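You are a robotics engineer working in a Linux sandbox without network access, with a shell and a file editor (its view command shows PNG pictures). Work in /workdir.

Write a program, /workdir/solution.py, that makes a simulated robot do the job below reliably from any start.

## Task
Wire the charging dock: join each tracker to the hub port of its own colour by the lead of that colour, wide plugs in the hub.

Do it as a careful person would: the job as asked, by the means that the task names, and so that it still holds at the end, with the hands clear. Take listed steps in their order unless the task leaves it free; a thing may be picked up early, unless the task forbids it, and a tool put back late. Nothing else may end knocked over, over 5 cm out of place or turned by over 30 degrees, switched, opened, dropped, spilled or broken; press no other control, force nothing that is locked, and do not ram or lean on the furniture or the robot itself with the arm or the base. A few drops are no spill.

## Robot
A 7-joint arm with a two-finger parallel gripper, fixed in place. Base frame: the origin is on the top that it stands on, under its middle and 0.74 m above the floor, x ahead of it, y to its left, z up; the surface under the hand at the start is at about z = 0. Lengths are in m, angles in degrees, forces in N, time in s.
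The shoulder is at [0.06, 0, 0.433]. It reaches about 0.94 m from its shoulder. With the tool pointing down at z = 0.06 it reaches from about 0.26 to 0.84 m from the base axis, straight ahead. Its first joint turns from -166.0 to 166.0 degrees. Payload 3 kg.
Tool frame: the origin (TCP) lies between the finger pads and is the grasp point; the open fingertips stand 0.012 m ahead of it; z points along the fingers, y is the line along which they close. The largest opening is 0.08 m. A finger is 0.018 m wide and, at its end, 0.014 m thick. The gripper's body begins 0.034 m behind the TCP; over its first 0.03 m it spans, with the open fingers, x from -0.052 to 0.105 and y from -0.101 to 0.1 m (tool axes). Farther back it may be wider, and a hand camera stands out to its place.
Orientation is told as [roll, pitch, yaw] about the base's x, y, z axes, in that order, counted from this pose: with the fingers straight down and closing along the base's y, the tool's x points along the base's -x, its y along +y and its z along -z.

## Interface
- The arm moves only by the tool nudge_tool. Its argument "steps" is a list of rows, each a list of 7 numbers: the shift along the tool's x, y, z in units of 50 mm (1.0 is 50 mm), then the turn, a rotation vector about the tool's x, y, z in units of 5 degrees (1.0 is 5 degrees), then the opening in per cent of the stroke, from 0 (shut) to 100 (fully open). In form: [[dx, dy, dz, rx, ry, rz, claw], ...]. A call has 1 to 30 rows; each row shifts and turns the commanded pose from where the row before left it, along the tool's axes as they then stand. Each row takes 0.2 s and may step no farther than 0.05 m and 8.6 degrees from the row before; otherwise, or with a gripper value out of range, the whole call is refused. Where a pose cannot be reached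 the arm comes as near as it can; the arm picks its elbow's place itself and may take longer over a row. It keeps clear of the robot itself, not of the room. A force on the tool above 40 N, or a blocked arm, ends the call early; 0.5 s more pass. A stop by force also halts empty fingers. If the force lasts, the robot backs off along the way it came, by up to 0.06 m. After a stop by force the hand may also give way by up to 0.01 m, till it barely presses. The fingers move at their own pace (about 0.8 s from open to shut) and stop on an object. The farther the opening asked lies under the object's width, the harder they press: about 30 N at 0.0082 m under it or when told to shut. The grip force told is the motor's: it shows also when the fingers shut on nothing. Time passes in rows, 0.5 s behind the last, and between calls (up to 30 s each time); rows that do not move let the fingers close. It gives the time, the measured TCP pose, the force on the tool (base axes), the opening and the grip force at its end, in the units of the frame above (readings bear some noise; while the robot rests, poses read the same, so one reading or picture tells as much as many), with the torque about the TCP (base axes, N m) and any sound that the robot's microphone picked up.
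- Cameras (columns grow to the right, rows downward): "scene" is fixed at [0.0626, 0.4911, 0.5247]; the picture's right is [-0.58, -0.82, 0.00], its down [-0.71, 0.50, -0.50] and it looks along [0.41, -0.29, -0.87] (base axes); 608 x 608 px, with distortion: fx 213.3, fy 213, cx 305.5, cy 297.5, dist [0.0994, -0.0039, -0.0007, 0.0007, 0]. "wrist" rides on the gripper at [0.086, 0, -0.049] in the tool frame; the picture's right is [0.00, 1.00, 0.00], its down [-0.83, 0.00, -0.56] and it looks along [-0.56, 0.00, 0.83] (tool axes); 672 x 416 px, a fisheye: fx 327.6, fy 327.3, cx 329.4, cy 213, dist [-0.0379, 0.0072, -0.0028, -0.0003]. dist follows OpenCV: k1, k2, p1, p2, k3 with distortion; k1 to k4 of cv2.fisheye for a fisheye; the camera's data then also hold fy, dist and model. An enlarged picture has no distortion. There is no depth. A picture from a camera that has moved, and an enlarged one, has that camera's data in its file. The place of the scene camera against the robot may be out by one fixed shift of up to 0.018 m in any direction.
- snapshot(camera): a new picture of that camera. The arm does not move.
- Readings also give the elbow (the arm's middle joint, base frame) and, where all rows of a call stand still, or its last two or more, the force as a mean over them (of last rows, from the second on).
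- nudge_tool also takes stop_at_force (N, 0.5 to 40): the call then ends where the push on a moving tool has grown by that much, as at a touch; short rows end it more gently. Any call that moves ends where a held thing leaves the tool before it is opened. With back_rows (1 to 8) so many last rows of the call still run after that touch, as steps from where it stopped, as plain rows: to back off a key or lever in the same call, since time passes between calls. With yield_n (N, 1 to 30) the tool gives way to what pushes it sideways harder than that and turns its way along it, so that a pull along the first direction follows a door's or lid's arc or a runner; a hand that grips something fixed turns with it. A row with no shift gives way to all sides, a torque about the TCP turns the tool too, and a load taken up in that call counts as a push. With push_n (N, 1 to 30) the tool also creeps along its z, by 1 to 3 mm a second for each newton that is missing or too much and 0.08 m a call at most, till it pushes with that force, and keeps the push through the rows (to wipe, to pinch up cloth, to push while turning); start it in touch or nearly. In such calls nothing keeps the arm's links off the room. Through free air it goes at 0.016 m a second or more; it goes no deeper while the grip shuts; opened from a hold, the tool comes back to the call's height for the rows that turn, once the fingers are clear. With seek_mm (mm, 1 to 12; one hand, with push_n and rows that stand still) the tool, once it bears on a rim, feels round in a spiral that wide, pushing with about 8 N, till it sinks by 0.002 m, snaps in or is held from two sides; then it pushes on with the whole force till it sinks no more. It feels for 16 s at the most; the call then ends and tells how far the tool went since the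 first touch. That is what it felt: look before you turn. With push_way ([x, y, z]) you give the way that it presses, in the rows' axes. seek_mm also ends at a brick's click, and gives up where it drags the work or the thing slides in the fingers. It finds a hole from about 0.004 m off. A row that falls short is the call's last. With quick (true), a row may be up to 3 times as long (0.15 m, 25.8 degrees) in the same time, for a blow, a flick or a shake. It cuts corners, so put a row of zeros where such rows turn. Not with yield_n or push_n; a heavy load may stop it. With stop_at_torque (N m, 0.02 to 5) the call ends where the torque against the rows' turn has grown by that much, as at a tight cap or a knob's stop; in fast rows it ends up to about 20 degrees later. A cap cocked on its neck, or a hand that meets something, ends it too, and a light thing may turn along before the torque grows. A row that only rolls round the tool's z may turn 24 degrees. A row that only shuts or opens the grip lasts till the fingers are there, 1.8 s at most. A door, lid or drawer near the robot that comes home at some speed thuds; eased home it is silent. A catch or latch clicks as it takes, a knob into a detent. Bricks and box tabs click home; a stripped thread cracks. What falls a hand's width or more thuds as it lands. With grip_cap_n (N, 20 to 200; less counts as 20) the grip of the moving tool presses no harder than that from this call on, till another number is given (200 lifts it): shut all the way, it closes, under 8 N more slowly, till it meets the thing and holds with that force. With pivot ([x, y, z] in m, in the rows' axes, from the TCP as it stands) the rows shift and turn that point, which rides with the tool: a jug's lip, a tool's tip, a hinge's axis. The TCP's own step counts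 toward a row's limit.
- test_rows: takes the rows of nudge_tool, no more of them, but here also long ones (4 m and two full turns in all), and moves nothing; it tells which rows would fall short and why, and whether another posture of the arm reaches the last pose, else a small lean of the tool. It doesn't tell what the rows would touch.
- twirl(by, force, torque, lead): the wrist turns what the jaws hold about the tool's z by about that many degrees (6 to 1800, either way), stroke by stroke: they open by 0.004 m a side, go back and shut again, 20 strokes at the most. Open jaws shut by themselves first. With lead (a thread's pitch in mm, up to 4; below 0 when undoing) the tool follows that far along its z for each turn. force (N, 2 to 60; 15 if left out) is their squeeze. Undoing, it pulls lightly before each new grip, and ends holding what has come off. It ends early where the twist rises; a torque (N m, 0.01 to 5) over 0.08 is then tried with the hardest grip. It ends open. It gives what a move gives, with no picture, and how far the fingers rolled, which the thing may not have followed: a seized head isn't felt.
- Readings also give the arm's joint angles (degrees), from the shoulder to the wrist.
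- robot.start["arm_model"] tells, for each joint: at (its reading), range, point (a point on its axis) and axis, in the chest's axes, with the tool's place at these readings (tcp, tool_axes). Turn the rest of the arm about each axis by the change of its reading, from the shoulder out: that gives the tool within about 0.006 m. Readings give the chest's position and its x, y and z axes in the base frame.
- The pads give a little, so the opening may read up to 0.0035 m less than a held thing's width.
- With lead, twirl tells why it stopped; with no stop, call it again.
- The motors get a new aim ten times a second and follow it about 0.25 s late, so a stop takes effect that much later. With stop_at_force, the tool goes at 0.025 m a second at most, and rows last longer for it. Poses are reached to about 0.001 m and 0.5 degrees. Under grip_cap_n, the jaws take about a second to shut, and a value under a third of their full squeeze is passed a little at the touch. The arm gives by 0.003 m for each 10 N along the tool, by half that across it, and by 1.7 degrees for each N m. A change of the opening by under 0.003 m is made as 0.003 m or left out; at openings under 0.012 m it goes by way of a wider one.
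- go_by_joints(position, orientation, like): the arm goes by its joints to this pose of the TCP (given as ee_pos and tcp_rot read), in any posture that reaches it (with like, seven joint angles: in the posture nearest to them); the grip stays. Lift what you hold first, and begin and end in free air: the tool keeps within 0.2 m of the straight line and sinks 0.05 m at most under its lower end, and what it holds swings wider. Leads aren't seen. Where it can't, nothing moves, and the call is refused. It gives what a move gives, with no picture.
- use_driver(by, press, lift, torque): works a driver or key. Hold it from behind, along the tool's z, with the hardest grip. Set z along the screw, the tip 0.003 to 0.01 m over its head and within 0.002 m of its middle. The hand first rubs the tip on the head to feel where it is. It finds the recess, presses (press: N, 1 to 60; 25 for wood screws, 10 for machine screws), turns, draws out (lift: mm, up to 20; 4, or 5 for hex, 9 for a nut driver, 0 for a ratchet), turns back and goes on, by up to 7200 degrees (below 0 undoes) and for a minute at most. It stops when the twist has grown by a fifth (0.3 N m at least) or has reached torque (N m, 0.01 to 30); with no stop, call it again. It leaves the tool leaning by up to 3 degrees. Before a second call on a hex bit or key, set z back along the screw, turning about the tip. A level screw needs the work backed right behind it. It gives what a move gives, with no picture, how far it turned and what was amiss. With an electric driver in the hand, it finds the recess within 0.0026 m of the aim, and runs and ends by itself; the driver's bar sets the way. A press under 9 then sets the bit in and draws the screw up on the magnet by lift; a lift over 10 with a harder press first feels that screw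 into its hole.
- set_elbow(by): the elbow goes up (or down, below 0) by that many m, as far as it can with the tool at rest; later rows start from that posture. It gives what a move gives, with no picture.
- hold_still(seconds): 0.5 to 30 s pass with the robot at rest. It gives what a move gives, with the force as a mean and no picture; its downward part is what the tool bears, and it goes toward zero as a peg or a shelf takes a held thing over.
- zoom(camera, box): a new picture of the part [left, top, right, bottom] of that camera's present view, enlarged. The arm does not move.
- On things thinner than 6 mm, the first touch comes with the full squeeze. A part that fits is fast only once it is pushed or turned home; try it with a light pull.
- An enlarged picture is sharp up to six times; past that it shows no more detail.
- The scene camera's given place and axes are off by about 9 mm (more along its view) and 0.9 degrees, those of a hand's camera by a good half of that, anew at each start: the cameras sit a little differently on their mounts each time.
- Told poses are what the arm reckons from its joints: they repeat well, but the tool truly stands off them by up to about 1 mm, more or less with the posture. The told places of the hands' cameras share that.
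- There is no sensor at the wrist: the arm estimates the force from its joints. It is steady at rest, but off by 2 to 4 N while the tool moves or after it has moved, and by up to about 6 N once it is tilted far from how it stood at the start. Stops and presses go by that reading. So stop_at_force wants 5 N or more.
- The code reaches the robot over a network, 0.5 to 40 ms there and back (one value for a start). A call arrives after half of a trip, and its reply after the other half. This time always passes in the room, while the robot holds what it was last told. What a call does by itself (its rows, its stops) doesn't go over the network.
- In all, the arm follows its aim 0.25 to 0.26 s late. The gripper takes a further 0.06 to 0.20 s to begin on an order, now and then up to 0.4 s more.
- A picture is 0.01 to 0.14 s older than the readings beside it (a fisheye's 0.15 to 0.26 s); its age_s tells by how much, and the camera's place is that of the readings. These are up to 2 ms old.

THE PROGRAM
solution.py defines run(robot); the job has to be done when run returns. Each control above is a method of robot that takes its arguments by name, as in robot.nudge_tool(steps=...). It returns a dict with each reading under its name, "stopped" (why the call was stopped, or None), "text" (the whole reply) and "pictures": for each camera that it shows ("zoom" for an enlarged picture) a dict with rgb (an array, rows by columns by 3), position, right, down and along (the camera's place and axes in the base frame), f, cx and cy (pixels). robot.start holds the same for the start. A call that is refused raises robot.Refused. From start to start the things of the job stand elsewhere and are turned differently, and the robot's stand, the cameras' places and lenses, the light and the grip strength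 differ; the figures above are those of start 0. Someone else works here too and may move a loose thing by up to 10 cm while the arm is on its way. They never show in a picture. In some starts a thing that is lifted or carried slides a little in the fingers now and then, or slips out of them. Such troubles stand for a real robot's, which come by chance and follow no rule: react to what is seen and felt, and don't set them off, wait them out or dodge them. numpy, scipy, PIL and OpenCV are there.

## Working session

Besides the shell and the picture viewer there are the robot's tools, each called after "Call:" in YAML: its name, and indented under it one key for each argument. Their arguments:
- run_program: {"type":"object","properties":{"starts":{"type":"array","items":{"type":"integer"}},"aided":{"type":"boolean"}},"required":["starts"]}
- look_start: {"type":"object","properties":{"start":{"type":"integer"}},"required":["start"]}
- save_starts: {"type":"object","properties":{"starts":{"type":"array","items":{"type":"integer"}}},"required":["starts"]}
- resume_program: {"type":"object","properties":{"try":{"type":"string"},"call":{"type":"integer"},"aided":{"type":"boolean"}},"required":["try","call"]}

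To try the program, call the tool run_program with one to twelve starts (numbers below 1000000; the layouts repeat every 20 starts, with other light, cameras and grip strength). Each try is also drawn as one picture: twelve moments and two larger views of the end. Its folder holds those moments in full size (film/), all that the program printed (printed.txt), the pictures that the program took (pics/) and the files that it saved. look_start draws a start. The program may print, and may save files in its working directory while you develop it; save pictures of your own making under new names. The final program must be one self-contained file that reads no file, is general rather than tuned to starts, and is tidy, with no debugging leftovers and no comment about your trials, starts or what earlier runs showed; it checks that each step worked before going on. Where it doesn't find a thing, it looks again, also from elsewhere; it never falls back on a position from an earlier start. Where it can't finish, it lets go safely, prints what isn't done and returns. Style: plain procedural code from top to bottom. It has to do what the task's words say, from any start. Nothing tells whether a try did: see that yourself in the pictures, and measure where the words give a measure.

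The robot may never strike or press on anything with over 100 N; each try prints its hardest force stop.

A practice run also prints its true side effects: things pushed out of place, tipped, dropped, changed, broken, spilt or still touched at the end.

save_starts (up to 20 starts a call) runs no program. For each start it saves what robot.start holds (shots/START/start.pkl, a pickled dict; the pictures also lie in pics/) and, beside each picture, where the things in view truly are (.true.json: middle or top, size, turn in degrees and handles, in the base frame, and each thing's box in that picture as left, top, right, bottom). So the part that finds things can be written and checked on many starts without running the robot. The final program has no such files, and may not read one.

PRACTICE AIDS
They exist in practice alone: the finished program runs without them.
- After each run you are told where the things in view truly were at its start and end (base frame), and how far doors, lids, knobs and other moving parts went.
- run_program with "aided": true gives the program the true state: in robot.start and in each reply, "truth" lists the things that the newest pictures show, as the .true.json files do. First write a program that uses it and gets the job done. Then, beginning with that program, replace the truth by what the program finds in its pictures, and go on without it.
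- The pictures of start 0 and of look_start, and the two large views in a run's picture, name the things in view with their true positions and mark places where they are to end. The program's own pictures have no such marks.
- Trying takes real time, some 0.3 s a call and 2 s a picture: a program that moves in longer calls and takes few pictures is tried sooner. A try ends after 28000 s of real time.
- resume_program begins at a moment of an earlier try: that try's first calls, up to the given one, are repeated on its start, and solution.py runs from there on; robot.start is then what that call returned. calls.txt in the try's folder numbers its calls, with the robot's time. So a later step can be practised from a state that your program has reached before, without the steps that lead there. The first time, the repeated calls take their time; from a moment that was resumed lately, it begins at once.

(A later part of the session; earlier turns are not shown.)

View /workdir/dev/a.png

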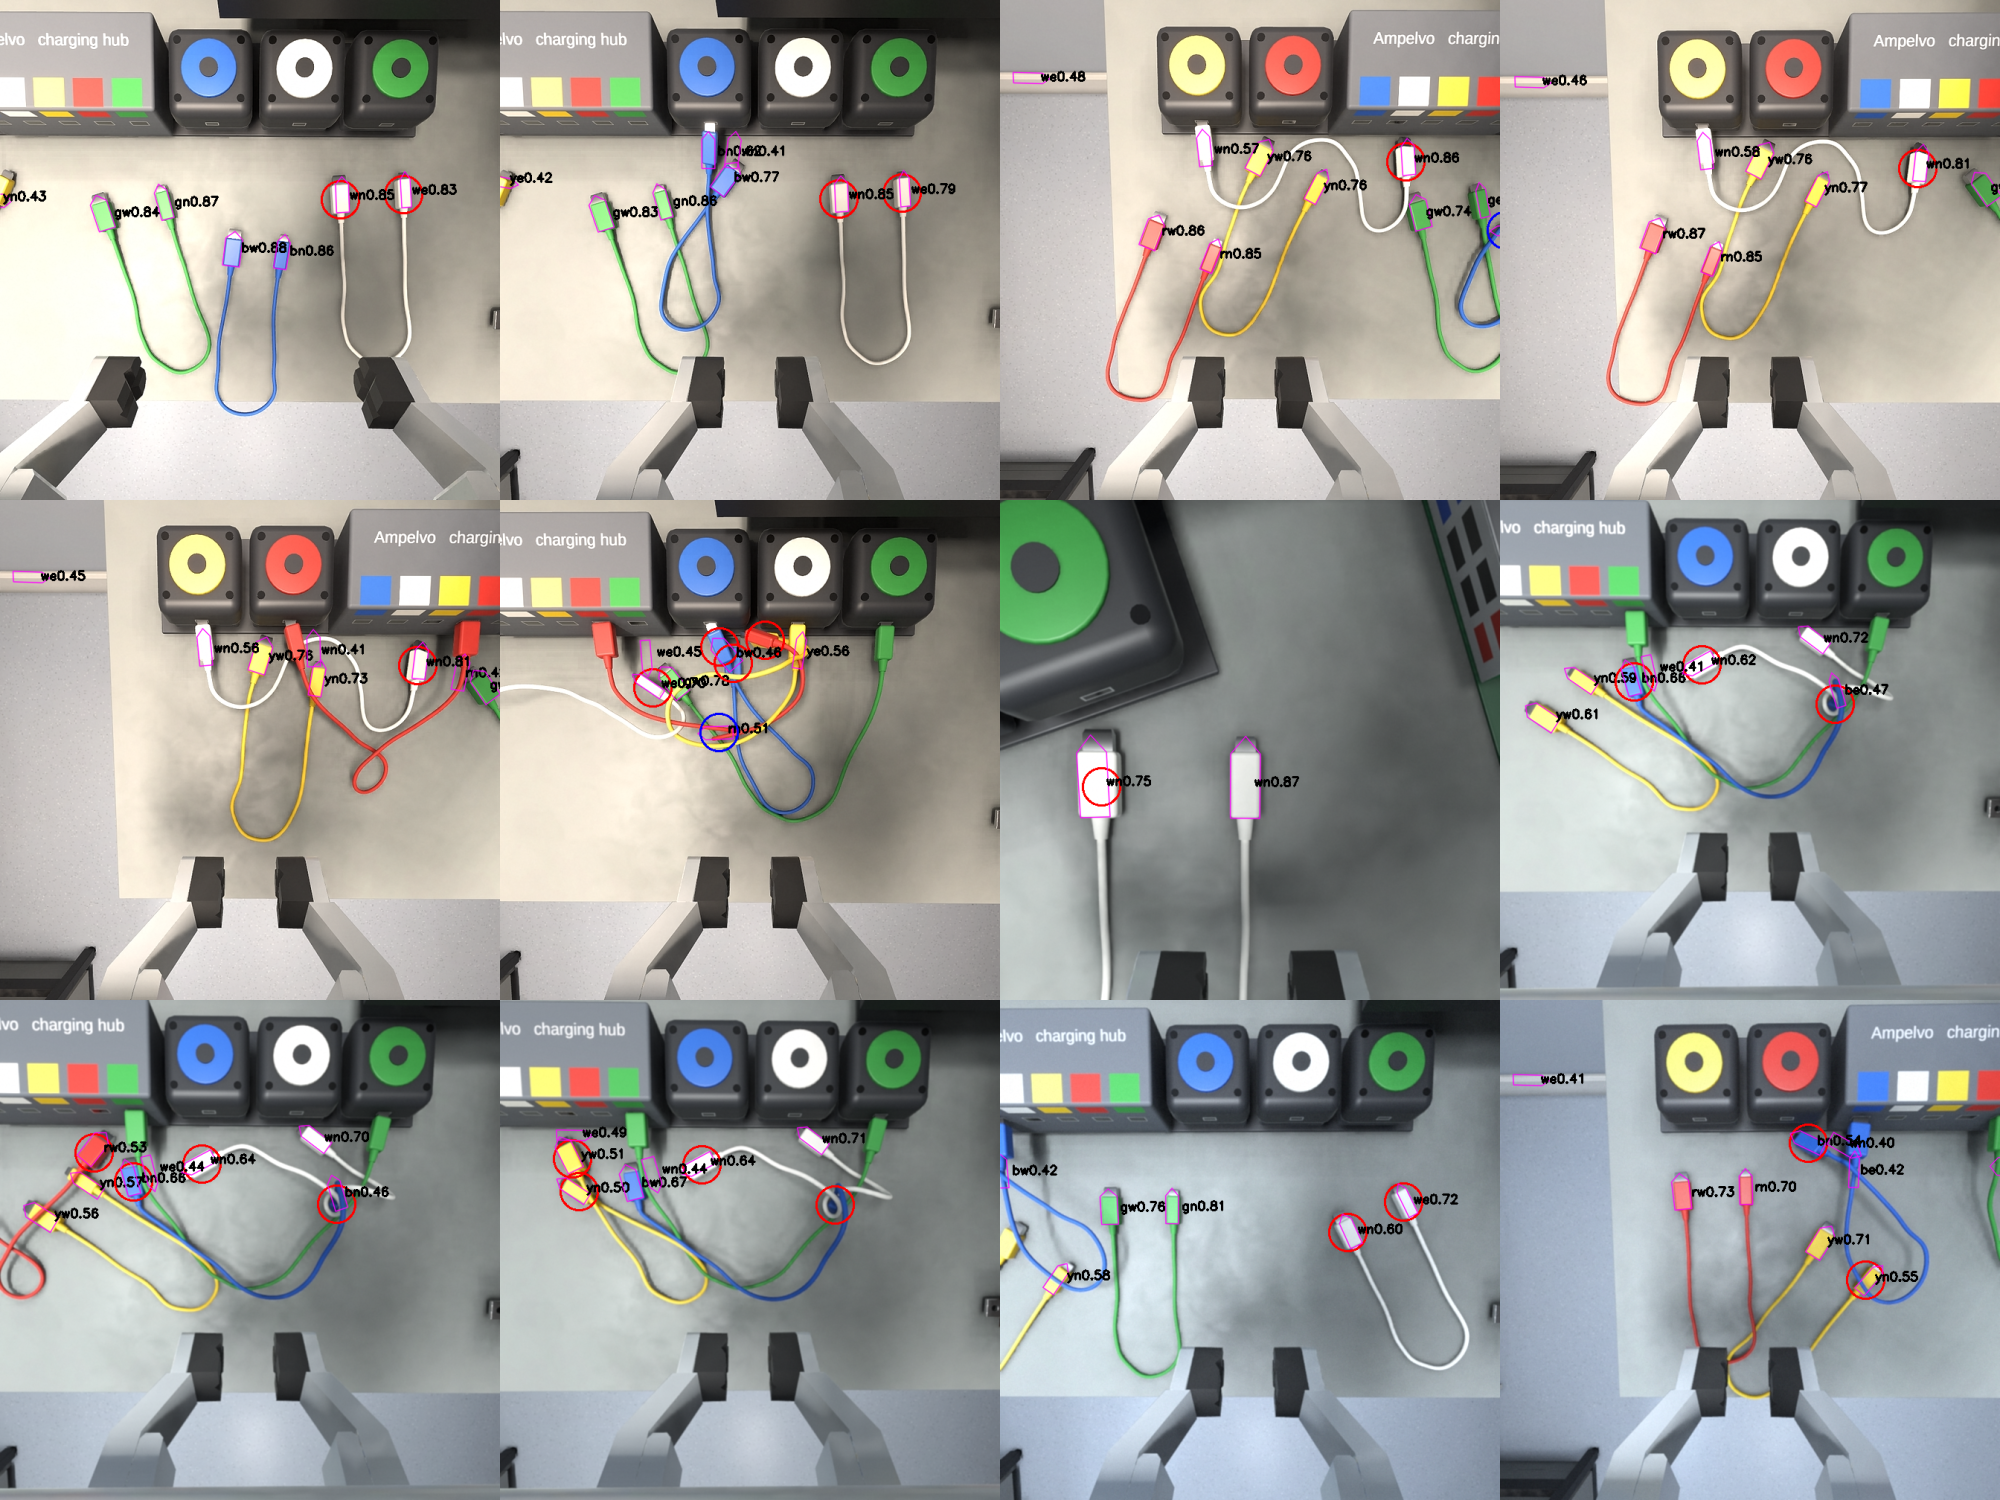

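```bash
cd /workdir && ls -la . src dev runs && cat src/a_base.py src/b_arm.py
```

```text
.:
total 64
drwxr-xr-x  9 agent agent  4096 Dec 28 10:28 .
drwxr-xr-x 22 root  root   4096 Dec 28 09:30 ..
drwxr-xr-x  2 agent agent  4096 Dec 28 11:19 __pycache__
drwxr-xr-x  2 agent agent  4096 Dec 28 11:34 dev
drwxr-xr-x  2 agent agent  4096 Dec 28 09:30 pics
drwxr-xr-x 23 agent agent  4096 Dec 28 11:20 runs
drwxr-xr-x 22 agent agent  4096 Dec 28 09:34 shots
-rw-r--r--  1 agent agent 25094 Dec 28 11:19 solution.py
drwxr-xr-x  2 agent agent  4096 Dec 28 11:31 src
drwxr-xr-x  3 agent agent  4096 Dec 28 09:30 start0

dev:
total 22880
drwxr-xr-x 2 agent agent    4096 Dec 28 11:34 .
drwxr-xr-x 9 agent agent    4096 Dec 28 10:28 ..
-rw-r--r-- 1 agent agent 3874052 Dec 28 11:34 a.png
-rw-r--r-- 1 agent agent 1267059 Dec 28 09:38 b.png
-rw-r--r-- 1 agent agent    2497 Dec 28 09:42 ba0.py
-rw-r--r-- 1 agent agent    4865 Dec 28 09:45 ba1.py
-rw-r--r-- 1 agent agent     678 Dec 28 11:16 cv.py
-rw-r--r-- 1 agent agent    1115 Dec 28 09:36 e1.py
-rw-r--r-- 1 agent agent    4286 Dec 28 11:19 e10.py
-rw-r--r-- 1 agent agent    1530 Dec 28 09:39 e2.py
-rw-r--r-- 1 agent agent     362 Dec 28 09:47 e3.py
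-rw-r--r-- 1 agent agent     652 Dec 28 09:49 e4.py
-rw-r--r-- 1 agent agent     782 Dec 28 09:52 e5.py
-rw-r--r-- 1 agent agent    1457 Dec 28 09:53 e6.py
-rw-r--r-- 1 agent agent     976 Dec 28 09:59 e7.py
-rw-r--r-- 1 agent agent     351 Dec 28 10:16 e8.py
-rw-r--r-- 1 agent agent    3156 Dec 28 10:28 e9.py
-rw-r--r-- 1 agent agent    1528 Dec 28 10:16 harness.py
-rw-r--r-- 1 agent agent    2796 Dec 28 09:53 lib0.py
-rw-r--r-- 1 agent agent     739 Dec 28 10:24 load.py
-rw-r--r-- 1 agent agent 5375860 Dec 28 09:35 m_scene0.png
-rw-r--r-- 1 agent agent 5172793 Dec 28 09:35 m_scene1.png
-rw-r--r-- 1 agent agent 3744333 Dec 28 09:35 m_wrist0.png
-rw-r--r-- 1 agent agent 3848890 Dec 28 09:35 m_wrist1.png
-rwxr-xr-x 1 agent agent     119 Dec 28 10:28 mk.sh
-rw-r--r-- 1 agent agent     905 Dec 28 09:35 mont.py
-rw-r--r-- 1 agent agent    1287 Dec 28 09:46 pl0.py
-rw-r--r-- 1 agent agent    1215 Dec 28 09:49 pl1.py
-rw-r--r-- 1 agent agent     714 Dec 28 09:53 show.py
-rw-r--r-- 1 agent agent    1137 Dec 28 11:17 sv.py
-rw-r--r-- 1 agent agent     457 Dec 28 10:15 t1.py
-rw-r--r-- 1 agent agent    1853 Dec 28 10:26 t2.py
-rw-r--r-- 1 agent agent     829 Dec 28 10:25 t3.py
-rw-r--r-- 1 agent agent     469 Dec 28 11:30 t4.py
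-rw-r--r-- 1 agent agent    3766 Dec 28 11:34 t5.py
-rw-r--r-- 1 agent agent    1191 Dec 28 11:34 t6.py
-rw-r--r-- 1 agent agent    1221 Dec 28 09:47 top0.py

runs:
total 92
drwxr-xr-x 23 agent agent 4096 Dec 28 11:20 .
drwxr-xr-x  9 agent agent 4096 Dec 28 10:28 ..
drwxr-xr-x  3 agent agent 4096 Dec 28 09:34 002_start1
drwxr-xr-x  4 agent agent 4096 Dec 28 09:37 003_start1
drwxr-xr-x  4 agent agent 4096 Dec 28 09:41 004_start1
drwxr-xr-x  4 agent agent 4096 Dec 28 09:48 005_start3
drwxr-xr-x  4 agent agent 4096 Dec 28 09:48 005_start8
drwxr-xr-x  4 agent agent 4096 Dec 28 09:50 006_start7
drwxr-xr-x  4 agent agent 4096 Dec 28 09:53 007_start2
drwxr-xr-x  4 agent agent 4096 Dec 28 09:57 008_start1
drwxr-xr-x  4 agent agent 4096 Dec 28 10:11 009_start1
drwxr-xr-x  4 agent agent 4096 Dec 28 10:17 010_start0
drwxr-xr-x  4 agent agent 4096 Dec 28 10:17 010_start13
drwxr-xr-x  4 agent agent 4096 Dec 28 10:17 010_start18
drwxr-xr-x  4 agent agent 4096 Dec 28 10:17 010_start5
drwxr-xr-x  4 agent agent 4096 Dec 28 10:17 010_start8
drwxr-xr-x  4 agent agent 4096 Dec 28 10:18 010_start9
drwxr-xr-x  4 agent agent 4096 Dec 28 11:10 011_start0
drwxr-xr-x  4 agent agent 4096 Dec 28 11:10 011_start4
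drwxr-xr-x  4 agent agent 4096 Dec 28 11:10 011_start5
drwxr-xr-x  4 agent agent 4096 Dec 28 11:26 012_start0
drwxr-xr-x  4 agent agent 4096 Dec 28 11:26 012_start4
drwxr-xr-x  4 agent agent 4096 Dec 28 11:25 012_start5

src:
total 40
drwxr-xr-x 2 agent agent  4096 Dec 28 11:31 .
drwxr-xr-x 9 agent agent  4096 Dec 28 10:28 ..
-rw-r--r-- 1 agent agent  4792 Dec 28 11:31 a_base.py
-rw-r--r-- 1 agent agent  3502 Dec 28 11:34 b_arm.py
-rw-r--r-- 1 agent agent 11296 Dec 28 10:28 c_dock.py
-rw-r--r-- 1 agent agent  7924 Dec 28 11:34 d_plugs.py
"""Wire the charging dock: each lead joins the hub port and the tracker of its colour."""
import itertools

import cv2
import numpy as np
from scipy import ndimage
from scipy.optimize import least_squares, linear_sum_assignment
from scipy.spatial.transform import Rotation

UP = np.array([0.0, 0.0, 1.0])
COLOURS = ("red", "yellow", "green", "blue", "white")
HUES = {"red": 3.0, "yellow": 52.0, "green": 125.0, "blue": 217.0}

# The dock's build, in its own frame: x along it, y out of the ports' face, z up from the bench.
HUB_PITCH = 0.029
HUB_TOP = 0.0562
LABEL_WIDTH = 0.0222
TOP_LABEL_Y = (-0.0019, -0.0226)
FRONT_LABEL_Z = (0.0448, 0.0532)
PORT_Z = 0.034
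RIMS = {"wide": (0.0139, 0.0063), "narrow": (0.0097, 0.0043)}
FIRST_TRACKER, TRACKER_PITCH = 0.118, 0.072

# The plugs' build: the body's width and thickness (edge: a plug that stands on its side), and the tip's lead on its middle.
BODY = {"wide": (0.016, 0.009), "narrow": (0.012, 0.009), "edge": (0.009, 0.012)}
TIP = {"wide": 0.023, "narrow": 0.020}
LYING_Z = 0.0045

# The hand's build, in the tool frame.
CAMERA_AT = np.array([0.0855, 0.0, -0.0495])
CAMERA_AXES = np.array([[0.0, 1.0, 0.0], [-0.8274, 0.0, -0.5616], [-0.5616, 0.0, 0.8274]]).T
TOOL_DOWN = np.diag([-1.0, 1.0, -1.0])


def unit(v):
    return v / (np.linalg.norm(v, axis=-1, keepdims=True) + 1e-12)


def spin(rotvec):
    return Rotation.from_rotvec(rotvec).as_matrix()


def heading(angle):
    return np.array([np.cos(angle), np.sin(angle), 0.0])


def angle_between(a, b):
    return np.degrees(np.linalg.norm(Rotation.from_matrix(a.T @ b).as_rotvec()))


# ---------------------------------------------------------------- cameras

def make_view(picture, mount=None):
    """A picture with its camera; mount holds the shift, turn and focal error found by calibration."""
    view = dict(picture)
    view["told_axes"] = Rotation.from_matrix(np.array([picture[k] for k in ("right", "down", "along")]).T).as_matrix()
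    return mounted(view, np.zeros(7) if mount is None else mount)


def mounted(view, mount):
    told = view["told_axes"]
    return dict(view, axes=told @ spin(mount[3:6]), centre=view["position"] + told @ mount[:3],
                focal=view["f"] * (1 + mount[6]))


def lens_radius(view, tangent):
    """Distance from the picture's middle, in focal lengths, of a ray that has this tangent."""
    k = view.get("dist")
    if k is None:
        return tangent
    if view["model"] == "fisheye":
        a = np.arctan(tangent)
        return a * np.polyval([k[3], k[2], k[1], k[0], 1.0], a * a)
    return tangent * np.polyval([k[1], k[0], 1.0], tangent * tangent)


def project(view, points):
    q = (points - view["centre"]) @ view["axes"]
    xy = q[..., :2] / np.maximum(q[..., 2:], 1e-3)
    if view.get("dist") is not None:
        r = np.linalg.norm(xy, axis=-1, keepdims=True) + 1e-9
        xy = xy * lens_radius(view, r) / r
    return xy * view["focal"] + [view["cx"], view["cy"]]


def rays(view, pixels):
    xy = (np.asarray(pixels, float) - [view["cx"], view["cy"]]) / view["focal"]
    if view.get("dist") is not None:
        tangents = np.tan(np.linspace(0, 1.3 if view["model"] == "fisheye" else 1.15, 400))
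        r = np.linalg.norm(xy, axis=-1, keepdims=True) + 1e-9
        xy = xy * np.interp(r, lens_radius(view, tangents), tangents) / r
    return np.concatenate([xy, np.ones_like(xy[..., :1])], -1) @ view["axes"].T


def on_level(view, pixels, z):
    d = rays(view, pixels)
    return view["centre"] + d * (z - view["centre"][2]) / np.minimum(d[..., 2:], -1e-3)


def in_picture(view, pixels, margin=4):
    rows, columns = view["rgb"].shape[:2]
    return (pixels.min(-1) > margin) & (pixels[..., 0] < columns - margin) & (pixels[..., 1] < rows - margin)


def sample(image, pixels):
    """The picture's values at pixels of any shape (..., 2)."""
    flat = pixels.reshape(-1, 2).astype(np.float32)
    padded = np.resize(flat, (len(flat) // 1024 + 1, 1024, 2))
    values = cv2.remap(image, padded[..., 0], padded[..., 1], cv2.INTER_LINEAR, borderMode=cv2.BORDER_REPLICATE)
    return values.reshape(-1, *image.shape[2:])[:len(flat)].reshape(pixels.shape[:-1] + image.shape[2:])


def balanced(rgb):
    """The picture without its colour cast, as floats."""
    image = rgb.astype(np.float32)
    some = image[::6, ::6].reshape(-1, 3)
    top = some.max(1)
    grey = some[(top > 50) & (top < 250) & (some.min(1) > 0.65 * top)]
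    if len(grey) > 50:
        image /= np.median(grey / grey.mean(1, keepdims=True), axis=0)
    return image


def hue_masks(image, least=0.25):
    hsv = cv2.cvtColor(image, cv2.COLOR_RGB2HSV)
    strong = (hsv[..., 1] > least) & (hsv[..., 1] * hsv[..., 2] > 20)
    return {name: strong & (np.abs((hsv[..., 0] - hue + 180) % 360 - 180) < 23) for name, hue in HUES.items()}


# ---------------------------------------------------------------- the arm

def tool_axes(way, tilt):
    """Fingers leaning by tilt degrees from straight down toward the level direction way, camera ahead."""
    t = np.radians(tilt)
    x, z = way * np.cos(t) + UP * np.sin(t), way * np.sin(t) - UP * np.cos(t)
    return np.array([x, np.cross(z, x), z]).T


def note(arm, reply):
    """Keep the readings of a reply."""
    arm["reply"] = reply
    arm["pos"] = np.array(reply["ee_pos"], float)
    arm["axes"] = Rotation.from_euler("xyz", reply["tcp_rot"], degrees=True).as_matrix() @ TOOL_DOWN
    arm["force"] = np.array(reply["force"], float)
    arm["width"] = reply["gripper_width"]
    if reply["stopped"] or "aim" not in arm:
        arm["aim"], arm["aim_axes"] = arm["pos"], arm["axes"]
    return reply


def leg(pos=None, axes=None, opening=None, step=0.045, rows=1):
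    """One stretch of a move; what is left out stays as it is."""
    return pos, axes, opening, step, rows


def move(arm, *legs, **options):
    """Run the legs, in as few calls as may be. False where the arm was stopped."""
    rows, aims = [], []
    pos, axes = arm["aim"], arm["aim_axes"]
    for to, to_axes, opening, step, least in legs:
        to, to_axes = pos if to is None else to, axes if to_axes is None else to_axes
        if opening is not None:
            arm["opening"] = opening
        turn = Rotation.from_matrix(axes.T @ to_axes).as_rotvec()
        count = int(np.ceil(max(least, np.linalg.norm(to - pos) / step, np.degrees(np.linalg.norm(turn)) / 8.3)))
        shift = (to - pos) / count
        for _ in range(count):
            rows.append(np.r_[axes.T @ shift / 0.05, np.degrees(turn) / count / 5, arm["opening"] / 0.0008].tolist())
            pos, axes = pos + shift, axes @ spin(turn / count)
            aims.append((pos, axes))
    arm["heard"] = ""
    for first in range(0, len(rows), 30):
        arm["aim"], arm["aim_axes"] = aims[min(first + 30, len(rows)) - 1]
        reply = note(arm, arm["robot"].nudge_tool(steps=rows[first:first + 30], **options))
        arm["heard"] += str(reply.get("heard", ""))
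        if reply["stopped"]:
            return False
    return True


def fly(arm, *legs):
    """A move that ends in free air, where the measured pose has to agree with the commanded one."""
    done = move(arm, *legs)
    arrived = np.linalg.norm(arm["pos"] - arm["aim"]) < 0.003 and angle_between(arm["axes"], arm["aim_axes"]) < 2
    share = 0.6 if arrived else 1.0
    arm["aim"] = arm["aim"] + share * (arm["pos"] - arm["aim"])
    arm["aim_axes"] = arm["aim_axes"] @ spin(share * Rotation.from_matrix(arm["aim_axes"].T @ arm["axes"]).as_rotvec())
    return done and arrived


def look(arm, size=None, middle=(330, 208)):
    """A picture from the hand: the whole of it, or a square of that size enlarged."""
    if size is None:
        picture = arm["robot"].snapshot(camera="wrist")["pictures"]["wrist"]
    else:
        left, top = int(np.clip(middle[0] - size / 2, 0, 672 - size)), int(np.clip(middle[1] - size / 2, 0, 416 - size))
        picture = arm["robot"].zoom(camera="wrist", box=[left, top, left + size, top + size])["pictures"]["zoom"]
    return dict(make_view(picture, arm["mount"]), tool=arm["pos"], tool_axes=arm["axes"])


def camera_to(arm, place, way, tilt):
    """Bring the hand's camera to that place and let the arm come to rest."""
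    axes = tool_axes(way, tilt)
    return fly(arm, leg(place - axes @ CAMERA_AT, axes), leg(rows=2))
```

```bash
cd /workdir && cat src/c_dock.py src/d_plugs.py
```

```text
# ---------------------------------------------------------------- the dock

def colour_patches(view):
    """Compact coloured patches, as if they lay level with the hub's top: (colour, middle, area)."""
    patches = []
    for colour, mask in hue_masks(balanced(view["rgb"])).items():
        for outline in cv2.findContours(mask.astype(np.uint8), cv2.RETR_EXTERNAL, cv2.CHAIN_APPROX_SIMPLE)[0]:
            if cv2.contourArea(outline) < 12:
                continue
            flat = (on_level(view, outline[:, 0], HUB_TOP)[:, :2] * 1000).astype(np.float32)
            middle, sides, _ = cv2.minAreaRect(flat)
            area = cv2.contourArea(flat)
            if 13 < min(sides) and max(sides) < 52 and area > 0.6 * sides[0] * sides[1]:
                patches.append((colour, np.r_[np.array(middle) / 1000, HUB_TOP], area / 1e6))
    return patches


def find_hub(view):
    """The row of five labels on the hub's top: its middle, its direction and the colours along it."""
    patches = colour_patches(view)
    labels = [p for p in patches if 0.00022 < p[2] < 0.0008]
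    best = None
    for row in itertools.product(*[[p for p in labels if p[0] == colour] for colour in HUES]):
        points = np.array([p[1] for p in row])
        if np.ptp(points, axis=0).max() > 5 * HUB_PITCH:
            continue
        along = np.linalg.svd(points - points.mean(0))[2][0]
        slots = np.round((points @ along - (points @ along).min()) / HUB_PITCH).astype(int)
        if len(set(slots)) < 4 or slots.max() > 4:
            continue
        first = (points - np.outer(slots * HUB_PITCH, along)).mean(0)
        misfit = np.abs(points - first - np.outer(slots * HUB_PITCH, along)).max()
        free = [s for s in range(slots.max() - 4, 5) if s not in slots]
        shades = [sample(view["rgb"], project(view, first + along * s * HUB_PITCH)).min() for s in free]
        slots = np.r_[slots, free[int(np.argmax(shades))]]
        if misfit < 0.006 and (best is None or misfit < best[0]):
            best = (misfit, first + along * slots.mean() * HUB_PITCH, along, [COLOURS[i] for i in np.argsort(slots)])
    if best is None:
        return None
    _, middle, along, order = best
    # The trackers' discs stand behind the line of the labels, which tells the front from the back.
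    out = np.cross(UP, along)
    behind = [(p[1] - middle) @ out for p in patches if p[2] > 0.0007 and abs((p[1] - middle) @ out) < 0.035]
    if not behind:
        return None
    if np.median(behind) > 0:
        along, order = -along, order[::-1]
    return {"middle": middle, "yaw": np.arctan2(along[1], along[0]), "order": order}


def dock_points(pose, local):
    """Points of the dock's frame in the base frame; pose is the hub's front foot and the dock's yaw."""
    return np.asarray(local) @ spin(UP * pose[3]).T + pose[:3]


def rim_corners(x, kind):
    w, h = np.array(RIMS[kind]) / 2
    return [[x - w, 0, PORT_Z - h], [x + w, 0, PORT_Z - h], [x + w, 0, PORT_Z + h], [x - w, 0, PORT_Z + h]]


def hub_outlines():
    """The rectangles printed on the hub, as (corners, is a thin line, lies on the top)."""
    outlines = []
    for x in np.arange(-2, 3) * HUB_PITCH:
        a, b = x - LABEL_WIDTH / 2, x + LABEL_WIDTH / 2
        (y0, y1), (z0, z1) = TOP_LABEL_Y, FRONT_LABEL_Z
        outlines.append(([[a, y0, HUB_TOP], [b, y0, HUB_TOP], [b, y1, HUB_TOP], [a, y1, HUB_TOP]], False, True))
        outlines.append(([[a, 0, z0], [b, 0, z0], [b, 0, z1], [a, 0, z1]], False, False))
        outlines.append((rim_corners(x, "wide"), True, False))
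    return outlines


def outline_marks(view, pose, outlines, reach):
    """Where the rectangles' sides show, within reach pixels: (points on the dock, pixels, normals)."""
    corners = np.array([o[0] for o in outlines])
    sides = np.roll(corners, -1, 1) - corners
    local = (corners[:, :, None] + sides[:, :, None] * np.array([[0.25], [0.5], [0.75]])).reshape(-1, 3)
    thin, on_top = (np.repeat([o[i] for o in outlines], 12) for i in (1, 2))
    pixels = project(view, dock_points(pose, local))
    along = unit(project(view, dock_points(pose, local + np.repeat(sides.reshape(-1, 3), 3, 0) * 0.01)) - pixels)
    outward = pixels - project(view, dock_points(pose, np.repeat(corners.mean(1), 12, 0)))
    normals = along[:, ::-1] * [1, -1]
    half = (outward * normals).sum(1)
    normals *= np.sign(half)[:, None]
    steps = np.arange(-reach - 1, reach + 1.1, 0.25)
    probes = pixels[:, None, None] + normals[:, None, None] * steps[:, None, None] \
        + along[:, None, None] * np.arange(-2, 3)[:, None]
    shade = sample(cv2.GaussianBlur(view["rgb"].max(2).astype(np.float32), (0, 0), 0.8), probes).mean(2)
    score = np.where(thin[:, None], 4 * shade[:, 4:-4] - 2 * (shade[:, 8:] + shade[:, :-8]), shade[:, :-8] - shade[:, 8:])
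    steps, peak = steps[4:-4], score.argmax(1)
    weights = np.maximum(score - 0.6 * score.max(1)[:, None], 0) * (np.abs(steps - steps[peak][:, None]) < 2)
    found = pixels + normals * ((weights * steps).sum(1) / (weights.sum(1) + 1e-9))[:, None]
    facing = unit(view["centre"] - dock_points(pose, local)) @ heading(pose[3] + np.pi / 2)
    good = (score.max(1) > 8) & (peak > 0) & (peak < len(steps) - 1) & in_picture(view, pixels, 8) \
        & (on_top | (facing > 0.4)) & (np.abs(half) > 2)
    return local[good], found[good], normals[good]


def fit_mount(views, marks, mount, pose):
    """The camera's mount and the dock's pose that agree best with the marks of all views."""
    def misfit(x):
        parts = [((project(mounted(view, x[:7]), dock_points(x[7:], local)) - found) * normals).sum(1)
                 for view, (local, found, normals) in zip(views, marks)]
        return np.concatenate(parts + [x[:7] / 0.01])
    fit = least_squares(misfit, np.r_[mount, pose], loss="soft_l1", f_scale=0.5, x_scale=0.001, max_nfev=25)
    return fit.x[:7], fit.x[7:], np.median(np.abs(fit.fun))


def rim_offset(view, pose, x, kind):
    """How well a port's rim shows near its place on the face, and how far it stands off that place."""
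    grid = np.stack(np.meshgrid(np.arange(-60, 61), np.arange(-45, 46)), -1) * 0.0002
    local = np.stack([x + grid[..., 0], 0 * grid[..., 0], PORT_Z + grid[..., 1]], -1)
    pixels = project(view, dock_points(pose, local))
    if not in_picture(view, pixels).all():
        return 0.0, np.zeros(3)
    face = sample(view["rgb"].min(2).astype(np.float32), pixels)
    w, h = np.array(RIMS[kind]) / 2
    edge = np.maximum(np.abs(grid[..., 0]) - w, np.abs(grid[..., 1]) - h)[15:-15, 15:-15]
    score = cv2.matchTemplate(face - cv2.GaussianBlur(face, (0, 0), 8),
                              np.exp(-(edge / 0.0005) ** 2).astype(np.float32), cv2.TM_CCOEFF_NORMED)
    row, column = ndimage.center_of_mass(np.maximum(score - 0.8 * score.max(), 0) + 1e-9)
    return float(score.max()), np.array([column - 15, 0, row - 15]) * 0.0002


def disc_colours(views, pose, x):
    """How much of each colour shows on the disc of the tracker at x."""
    turn = np.linspace(0, 2 * np.pi, 60, endpoint=False)
    ring = np.concatenate([np.c_[x + r * np.cos(turn), r * np.sin(turn) - 0.030, 0 * turn + HUB_TOP]
                           for r in (0.011, 0.014, 0.017)])
    shares = np.zeros(len(COLOURS))
    for view in views:
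        pixels = project(view, dock_points(pose, ring))
        seen = in_picture(view, pixels)
        masks = hue_masks(sample(view["balanced"], pixels)[None], 0.35)
        shares[:4] = np.maximum(shares[:4], [(masks[c][0] & seen).mean() for c in HUES])
    shares[4] = 0.02
    return np.sqrt(shares)


def search_hub(arm):
    """The hub as the first pictures show it, else from places round the robot."""
    for camera in ("wrist", "scene"):
        hub = find_hub(make_view(arm["robot"].start["pictures"][camera]))
        if hub:
            return hub
    bearing = np.arctan2(arm["pos"][1], arm["pos"][0])
    for turn in (0, 0.4, -0.4, 0.8, -0.8, 1.2, -1.2):
        camera_to(arm, heading(bearing + turn) * 0.45 + UP * 0.35, heading(bearing + turn - 2.6), 34)
        hub = find_hub(look(arm)) or find_hub(look(arm, 416))
        if hub:
            return hub
    return None


def measure_dock(arm, hub):
    """Calibrate the hand's camera on the hub and find all ten ports. None where that fails."""
    yaw, order, middle = hub["yaw"], hub["order"], hub["middle"]
    views, marks = [], []
    for turn, slant, aside in ((-0.7, 30, 0), (0, -15, 0), (0.7, 35, 0), (0, 45, -0.06), (0, 45, 0.06)):
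        way = heading(yaw - np.pi / 2 + turn)
        back = UP * np.cos(np.radians(slant)) - way * np.sin(np.radians(slant))
        camera_to(arm, middle + heading(yaw) * aside + 0.19 * back, way, max(14, slant + 16))
        view = look(arm, 400 if aside else 340, (330, 150))
        seen = find_hub(view)
        if seen and seen["order"] == order:
            middle = seen["middle"]
            local = np.array([[x * HUB_PITCH, np.mean(TOP_LABEL_Y), HUB_TOP] for x in (-2, 0, 2)])
            pose = np.r_[middle - dock_points(np.r_[0, 0, 0, seen["yaw"]], local[1]), seen["yaw"]]
            views.append(view)
            marks.append((np.repeat(local, 2, 0), np.repeat(project(view, dock_points(pose, local)), 2, 0),
                          np.tile(np.eye(2), (3, 1))))
    if len(views) < 4:
        return None
    outlines = hub_outlines()
    mount, pose, error = fit_mount(views, marks, np.zeros(7), pose)
    for reach, chosen in ((10, outlines[::3]), (7, outlines[::3]), (5, outlines[::3]), (3, outlines), (2, outlines)):
        marks = [outline_marks(mounted(view, mount), pose, chosen, reach) for view in views]
        mount, pose, error = fit_mount(views, marks, mount, pose)
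    print("calibration", np.round(mount * 1000, 2), np.round(pose * 1000, 2), round(error, 2), [len(m[0]) for m in marks])
    way = heading(pose[3] - np.pi / 2)
    for x in (0.2, -0.2):
        camera_to(arm, dock_points(pose, [x, 0.12, 0.185]), way, 58)
        views.append(look(arm, 360, (330, 150)))
    places = [side * (FIRST_TRACKER + k * TRACKER_PITCH) for side in (-1, 1) for k in range(3)]
    scores = [rim_offset(mounted(views[-2 if x > 0 else -1], mount), pose, x, "narrow")[0] for x in places]
    print("rims", np.round(scores, 2))
    places = [places[i] for i in np.argsort(scores)[-5:]]
    outlines += [(rim_corners(x, "narrow"), True, False) for x in places]
    for reach in (4, 3, 2):
        marks = [outline_marks(mounted(view, mount), pose, outlines, reach) for view in views]
        mount, pose, error = fit_mount(views, marks, mount, pose)
    print("calibration", np.round(mount * 1000, 2), np.round(pose * 1000, 2), round(error, 2), [len(m[0]) for m in marks])
    if error > 0.8 or sorted(scores)[-5] < 0.4:
        return None
    arm["mount"] = mount
    views = [dict(mounted(view, mount), balanced=balanced(view["rgb"])) for view in views[-2:]]
    shares = np.array([disc_colours(views, pose, x) for x in places])
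    print("discs", places, shares.round(2).tolist())
    ports = {(colour, "wide"): (k - 2) * HUB_PITCH for k, colour in enumerate(order)}
    ports.update({(COLOURS[column], "narrow"): places[row] for row, column in zip(*linear_sum_assignment(-shares))})
    return {"pose": pose, "way": heading(pose[3] - np.pi / 2), "along": heading(pose[3]), "ports": ports}


# ---------------------------------------------------------------- seeing plugs

def plug_frames(poses):
    """For poses (x, y, z, yaw, pitch) of a plug's body: its axes toward the tip, to the side and up, as rows."""
    cy, sy, cp, sp = np.cos(poses[..., 3]), np.sin(poses[..., 3]), np.cos(poses[..., 4]), np.sin(poses[..., 4])
    return np.stack([np.stack(row, -1) for row in ((cp * cy, cp * sy, sp), (-sy, cy, 0 * cy), (-sp * cy, -sp * sy, cp))], -2)


def plug_outline(kind, toward):
    """Points on the outline of a plug's body and collar, seen from that direction, and their outward normals."""
    half, top = np.array(BODY[kind]) / 2 - [0, 0.0008]
    points, normals = [], []
    for side in (-1, 1):
        level = -top if side * toward[1] > 0.1 else top
        points += [(a, side * half, level) for a in np.linspace(-0.011, 0.011, 7)]
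        points += [(a, side * (0.0035 + (a + 0.013) / 9), 0) for a in (-0.016, -0.018, -0.020)]
        normals += [(0, side, 0)] * 10
        points += [(-0.013, side * (half - b), -top if toward[0] < -0.1 else top) for b in (0.0011, 0.0014, 0.0018)]
        points += [(0.013, side * b * half, 0.002 if toward[0] > 0.1 else top) for b in (0.15, 0.4, 0.6)]
        normals += [(-1, 0, 0)] * 3 + [(1, 0, 0)] * 3
    return np.array(points), np.array(normals, float)


def plug_scores(view, evidence, kind, poses, gap, either_way=False):
    """How well the picture shows a plug at each pose, up to 1, by probes that gap inside and outside its outline."""
    frames = plug_frames(poses)
    toward = np.einsum("nij,nj->ni", frames, unit(view["centre"] - poses[:, :3]))
    facing = (toward[:, :2] > 0.1).astype(int) - (toward[:, :2] < -0.1) + 1
    points, normals = OUTLINES[kind]
    points = points[facing[:, 0], facing[:, 1]]
    probes = np.concatenate([points - normals * gap, points + normals * gap], 1)
    inner, outer = np.split(sample(evidence, project(view, probes @ frames + poses[:, None, :3])), 2, 1)
    contrast = np.abs(inner - outer) if either_way else inner - outer
    return np.tanh(1.5 * np.maximum(contrast, -0.2)).mean(1) / np.tanh(1.5)


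def softened(view, evidence, point, blur):
    """The part of the evidence round a point, blurred by that length, with the view that belongs to it."""
    scale = view["focal"] / ((point - view["centre"]) @ view["axes"][:, 2])
    shrink = max(1.0, blur * scale / 2)
    half = int(0.04 * scale / shrink)
    corner = project(view, point) - half * shrink
    part = cv2.warpAffine(evidence, np.c_[np.eye(2) * shrink, corner], (2 * half, 2 * half),
                          flags=cv2.INTER_LINEAR | cv2.WARP_INVERSE_MAP, borderMode=cv2.BORDER_REPLICATE)
    part_view = dict(view, focal=view["focal"] / shrink, cx=(view["cx"] - corner[0]) / shrink, cy=(view["cy"] - corner[1]) / shrink)
    return part_view, cv2.GaussianBlur(part, (0, 0), max(0.3, blur * scale / shrink))


def fit_plug(view, evidence, kind, pose, spread, gaps, stiffness=0.0, either_way=False):
    """The best pose near the given one, by random search in a shrinking cloud: (score, pose)."""
    random = np.random.default_rng(0)
    first, free = pose, np.asarray(spread, float)
    spread = np.diag(free ** 2)
    for gap in gaps:
        soft = softened(view, evidence, pose[:3], 0.5 * gap)
        for _ in range(2):
            poses = random.multivariate_normal(pose, spread, 50 * np.count_nonzero(free), method="eigh")
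            scores = plug_scores(*soft, kind, poses, gap, either_way)
            best = poses[np.argsort(stiffness * (((poses - first) / (free + 1e-9)) ** 2).sum(1) - scores)[:len(poses) // 10]]
            pose, spread = best.mean(0), 0.3 * spread + np.cov(best.T)
    return float(plug_scores(view, evidence, kind, pose[None], 0.0008, either_way)[0]), pose


def lead_evidence(view, distance):
    """For each colour a picture that is 0 on the bench and about 1 on a lead of that colour at that distance."""
    scale = view["focal"] / distance
    image = cv2.GaussianBlur(balanced(view["rgb"]), (0, 0), 0.7)
    hue, strength, value = cv2.split(cv2.cvtColor(image, cv2.COLOR_RGB2HSV))
    strength = np.maximum(strength * np.clip(value / 40, 0, 1) - 0.08, 0)
    near = np.ones((int(0.0015 * scale) | 1,) * 2, np.uint8)
    coloured = strength / np.maximum(cv2.dilate(strength, near), 0.25)
    evidence = {name: coloured * (np.abs((hue - own + 180) % 360 - 180) < 25) for name, own in HUES.items()}
    light = np.log(image.min(2) + 8)
    size = max(8, int(len(light) / scale / 0.002))
    small, taken = (cv2.resize(a, (size, size), interpolation=cv2.INTER_AREA) for a in (light, coloured))
    bench = np.maximum(cv2.morphologyEx(small + 9 * (taken > 0.1).astype(np.float32), cv2.MORPH_OPEN, np.ones((13, 13), np.uint8)),
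                       cv2.medianBlur((small * 40).astype(np.uint8), 21) / np.float32(40))
    above = np.maximum(light - cv2.resize(bench, light.shape[::-1]) - 0.03, 0) * (strength < 0.1)
    evidence["white"] = above / np.maximum(cv2.dilate(above, near), 0.13)
    evidence["light"] = light / 0.2
    return evidence


def hide(view, image, corners):
    """Blank the part of a picture that a convex body with these corners covers."""
    pixels = np.clip(project(view, np.asarray(corners)), -8000, 8000).astype(np.int32)
    cv2.fillConvexPoly(image, cv2.convexHull(pixels), 0)


def box_corners(xs, ys, zs):
    return np.array(list(itertools.product(xs, ys, zs)), float)


def bench_evidence(view, dock):
    """The evidence of a picture from above, without the dock and the hand."""
    evidence = lead_evidence(view, view["centre"][2])
    clear = np.ones_like(evidence["light"])
    hide(view, clear, dock_points(dock["pose"], box_corners((-0.30, 0.30), (-0.2, 0.001), (0, HUB_TOP))))
    hide(view, clear, box_corners((-0.05, 0.011), (-0.11, 0.11), (-0.03, 0.013)) @ view["tool_axes"].T + view["tool"])
    return dict({colour: evidence[colour] * clear for colour in COLOURS}, clear=clear)


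def find_plugs(view, evidence, dock, colour):
    """The loose plugs of one colour that a picture from above shows, best first: (score, kind, pose)."""
    loose = evidence[colour].copy()
    for kind in TIP:
        if (colour, kind) in dock["seated"]:
            x = dock["ports"][colour, kind]
            hide(view, loose, dock_points(dock["pose"], box_corners((x - 0.009, x + 0.009), (0, 0.032), (0.030, 0.038))))
    scale = view["focal"] / view["centre"][2]
    depth = cv2.distanceTransform((cv2.GaussianBlur(loose, (0, 0), 0.0006 * scale) > 0.5).astype(np.uint8), cv2.DIST_L2, 3) / scale
    turns, shifts = (g.ravel() for g in np.meshgrid(np.radians(np.arange(0, 360, 10)), np.arange(-3, 4) * 0.003))
    found = []
    for _ in range(10 if colour == "white" else 4):
        row, column = np.unravel_index(depth.argmax(), depth.shape)
        if depth[row, column] < 0.0034:
            break
        cv2.circle(depth, (int(column), int(row)), int(0.016 * scale), 0, -1)
        point = on_level(view, [column, row], 0.007)
        poses = np.c_[point[:2] + shifts[:, None] * np.c_[np.cos(turns), np.sin(turns)], 0 * turns + LYING_Z, turns, 0 * turns]
        soft = softened(view, loose, point, 0.001)
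        fits = []
        for kind in BODY:
            scores = plug_scores(*soft, kind, poses, 0.002)
            if scores.max() > 0.4:
                fits.append((*fit_plug(view, loose, kind, poses[scores.argmax()], [0.0015, 0.0015, 0, 0.08, 0], (0.0012, 0.0006)), kind))
        if fits:
            score, pose, kind = max(fits, key=lambda fit: fit[0])
            found.append((score, kind, pose))
    found.sort(key=lambda plug: -plug[0])
    return [plug for i, plug in enumerate(found)
            if all(np.linalg.norm(plug[2][:2] - other[2][:2]) > 0.010 for other in found[:i])]


OUTLINES = {kind: (np.array([[plug_outline(kind, (a, b))[0] for b in (-1, 0, 1)] for a in (-1, 0, 1)]),
                   plug_outline(kind, UP)[1]) for kind in BODY}
```

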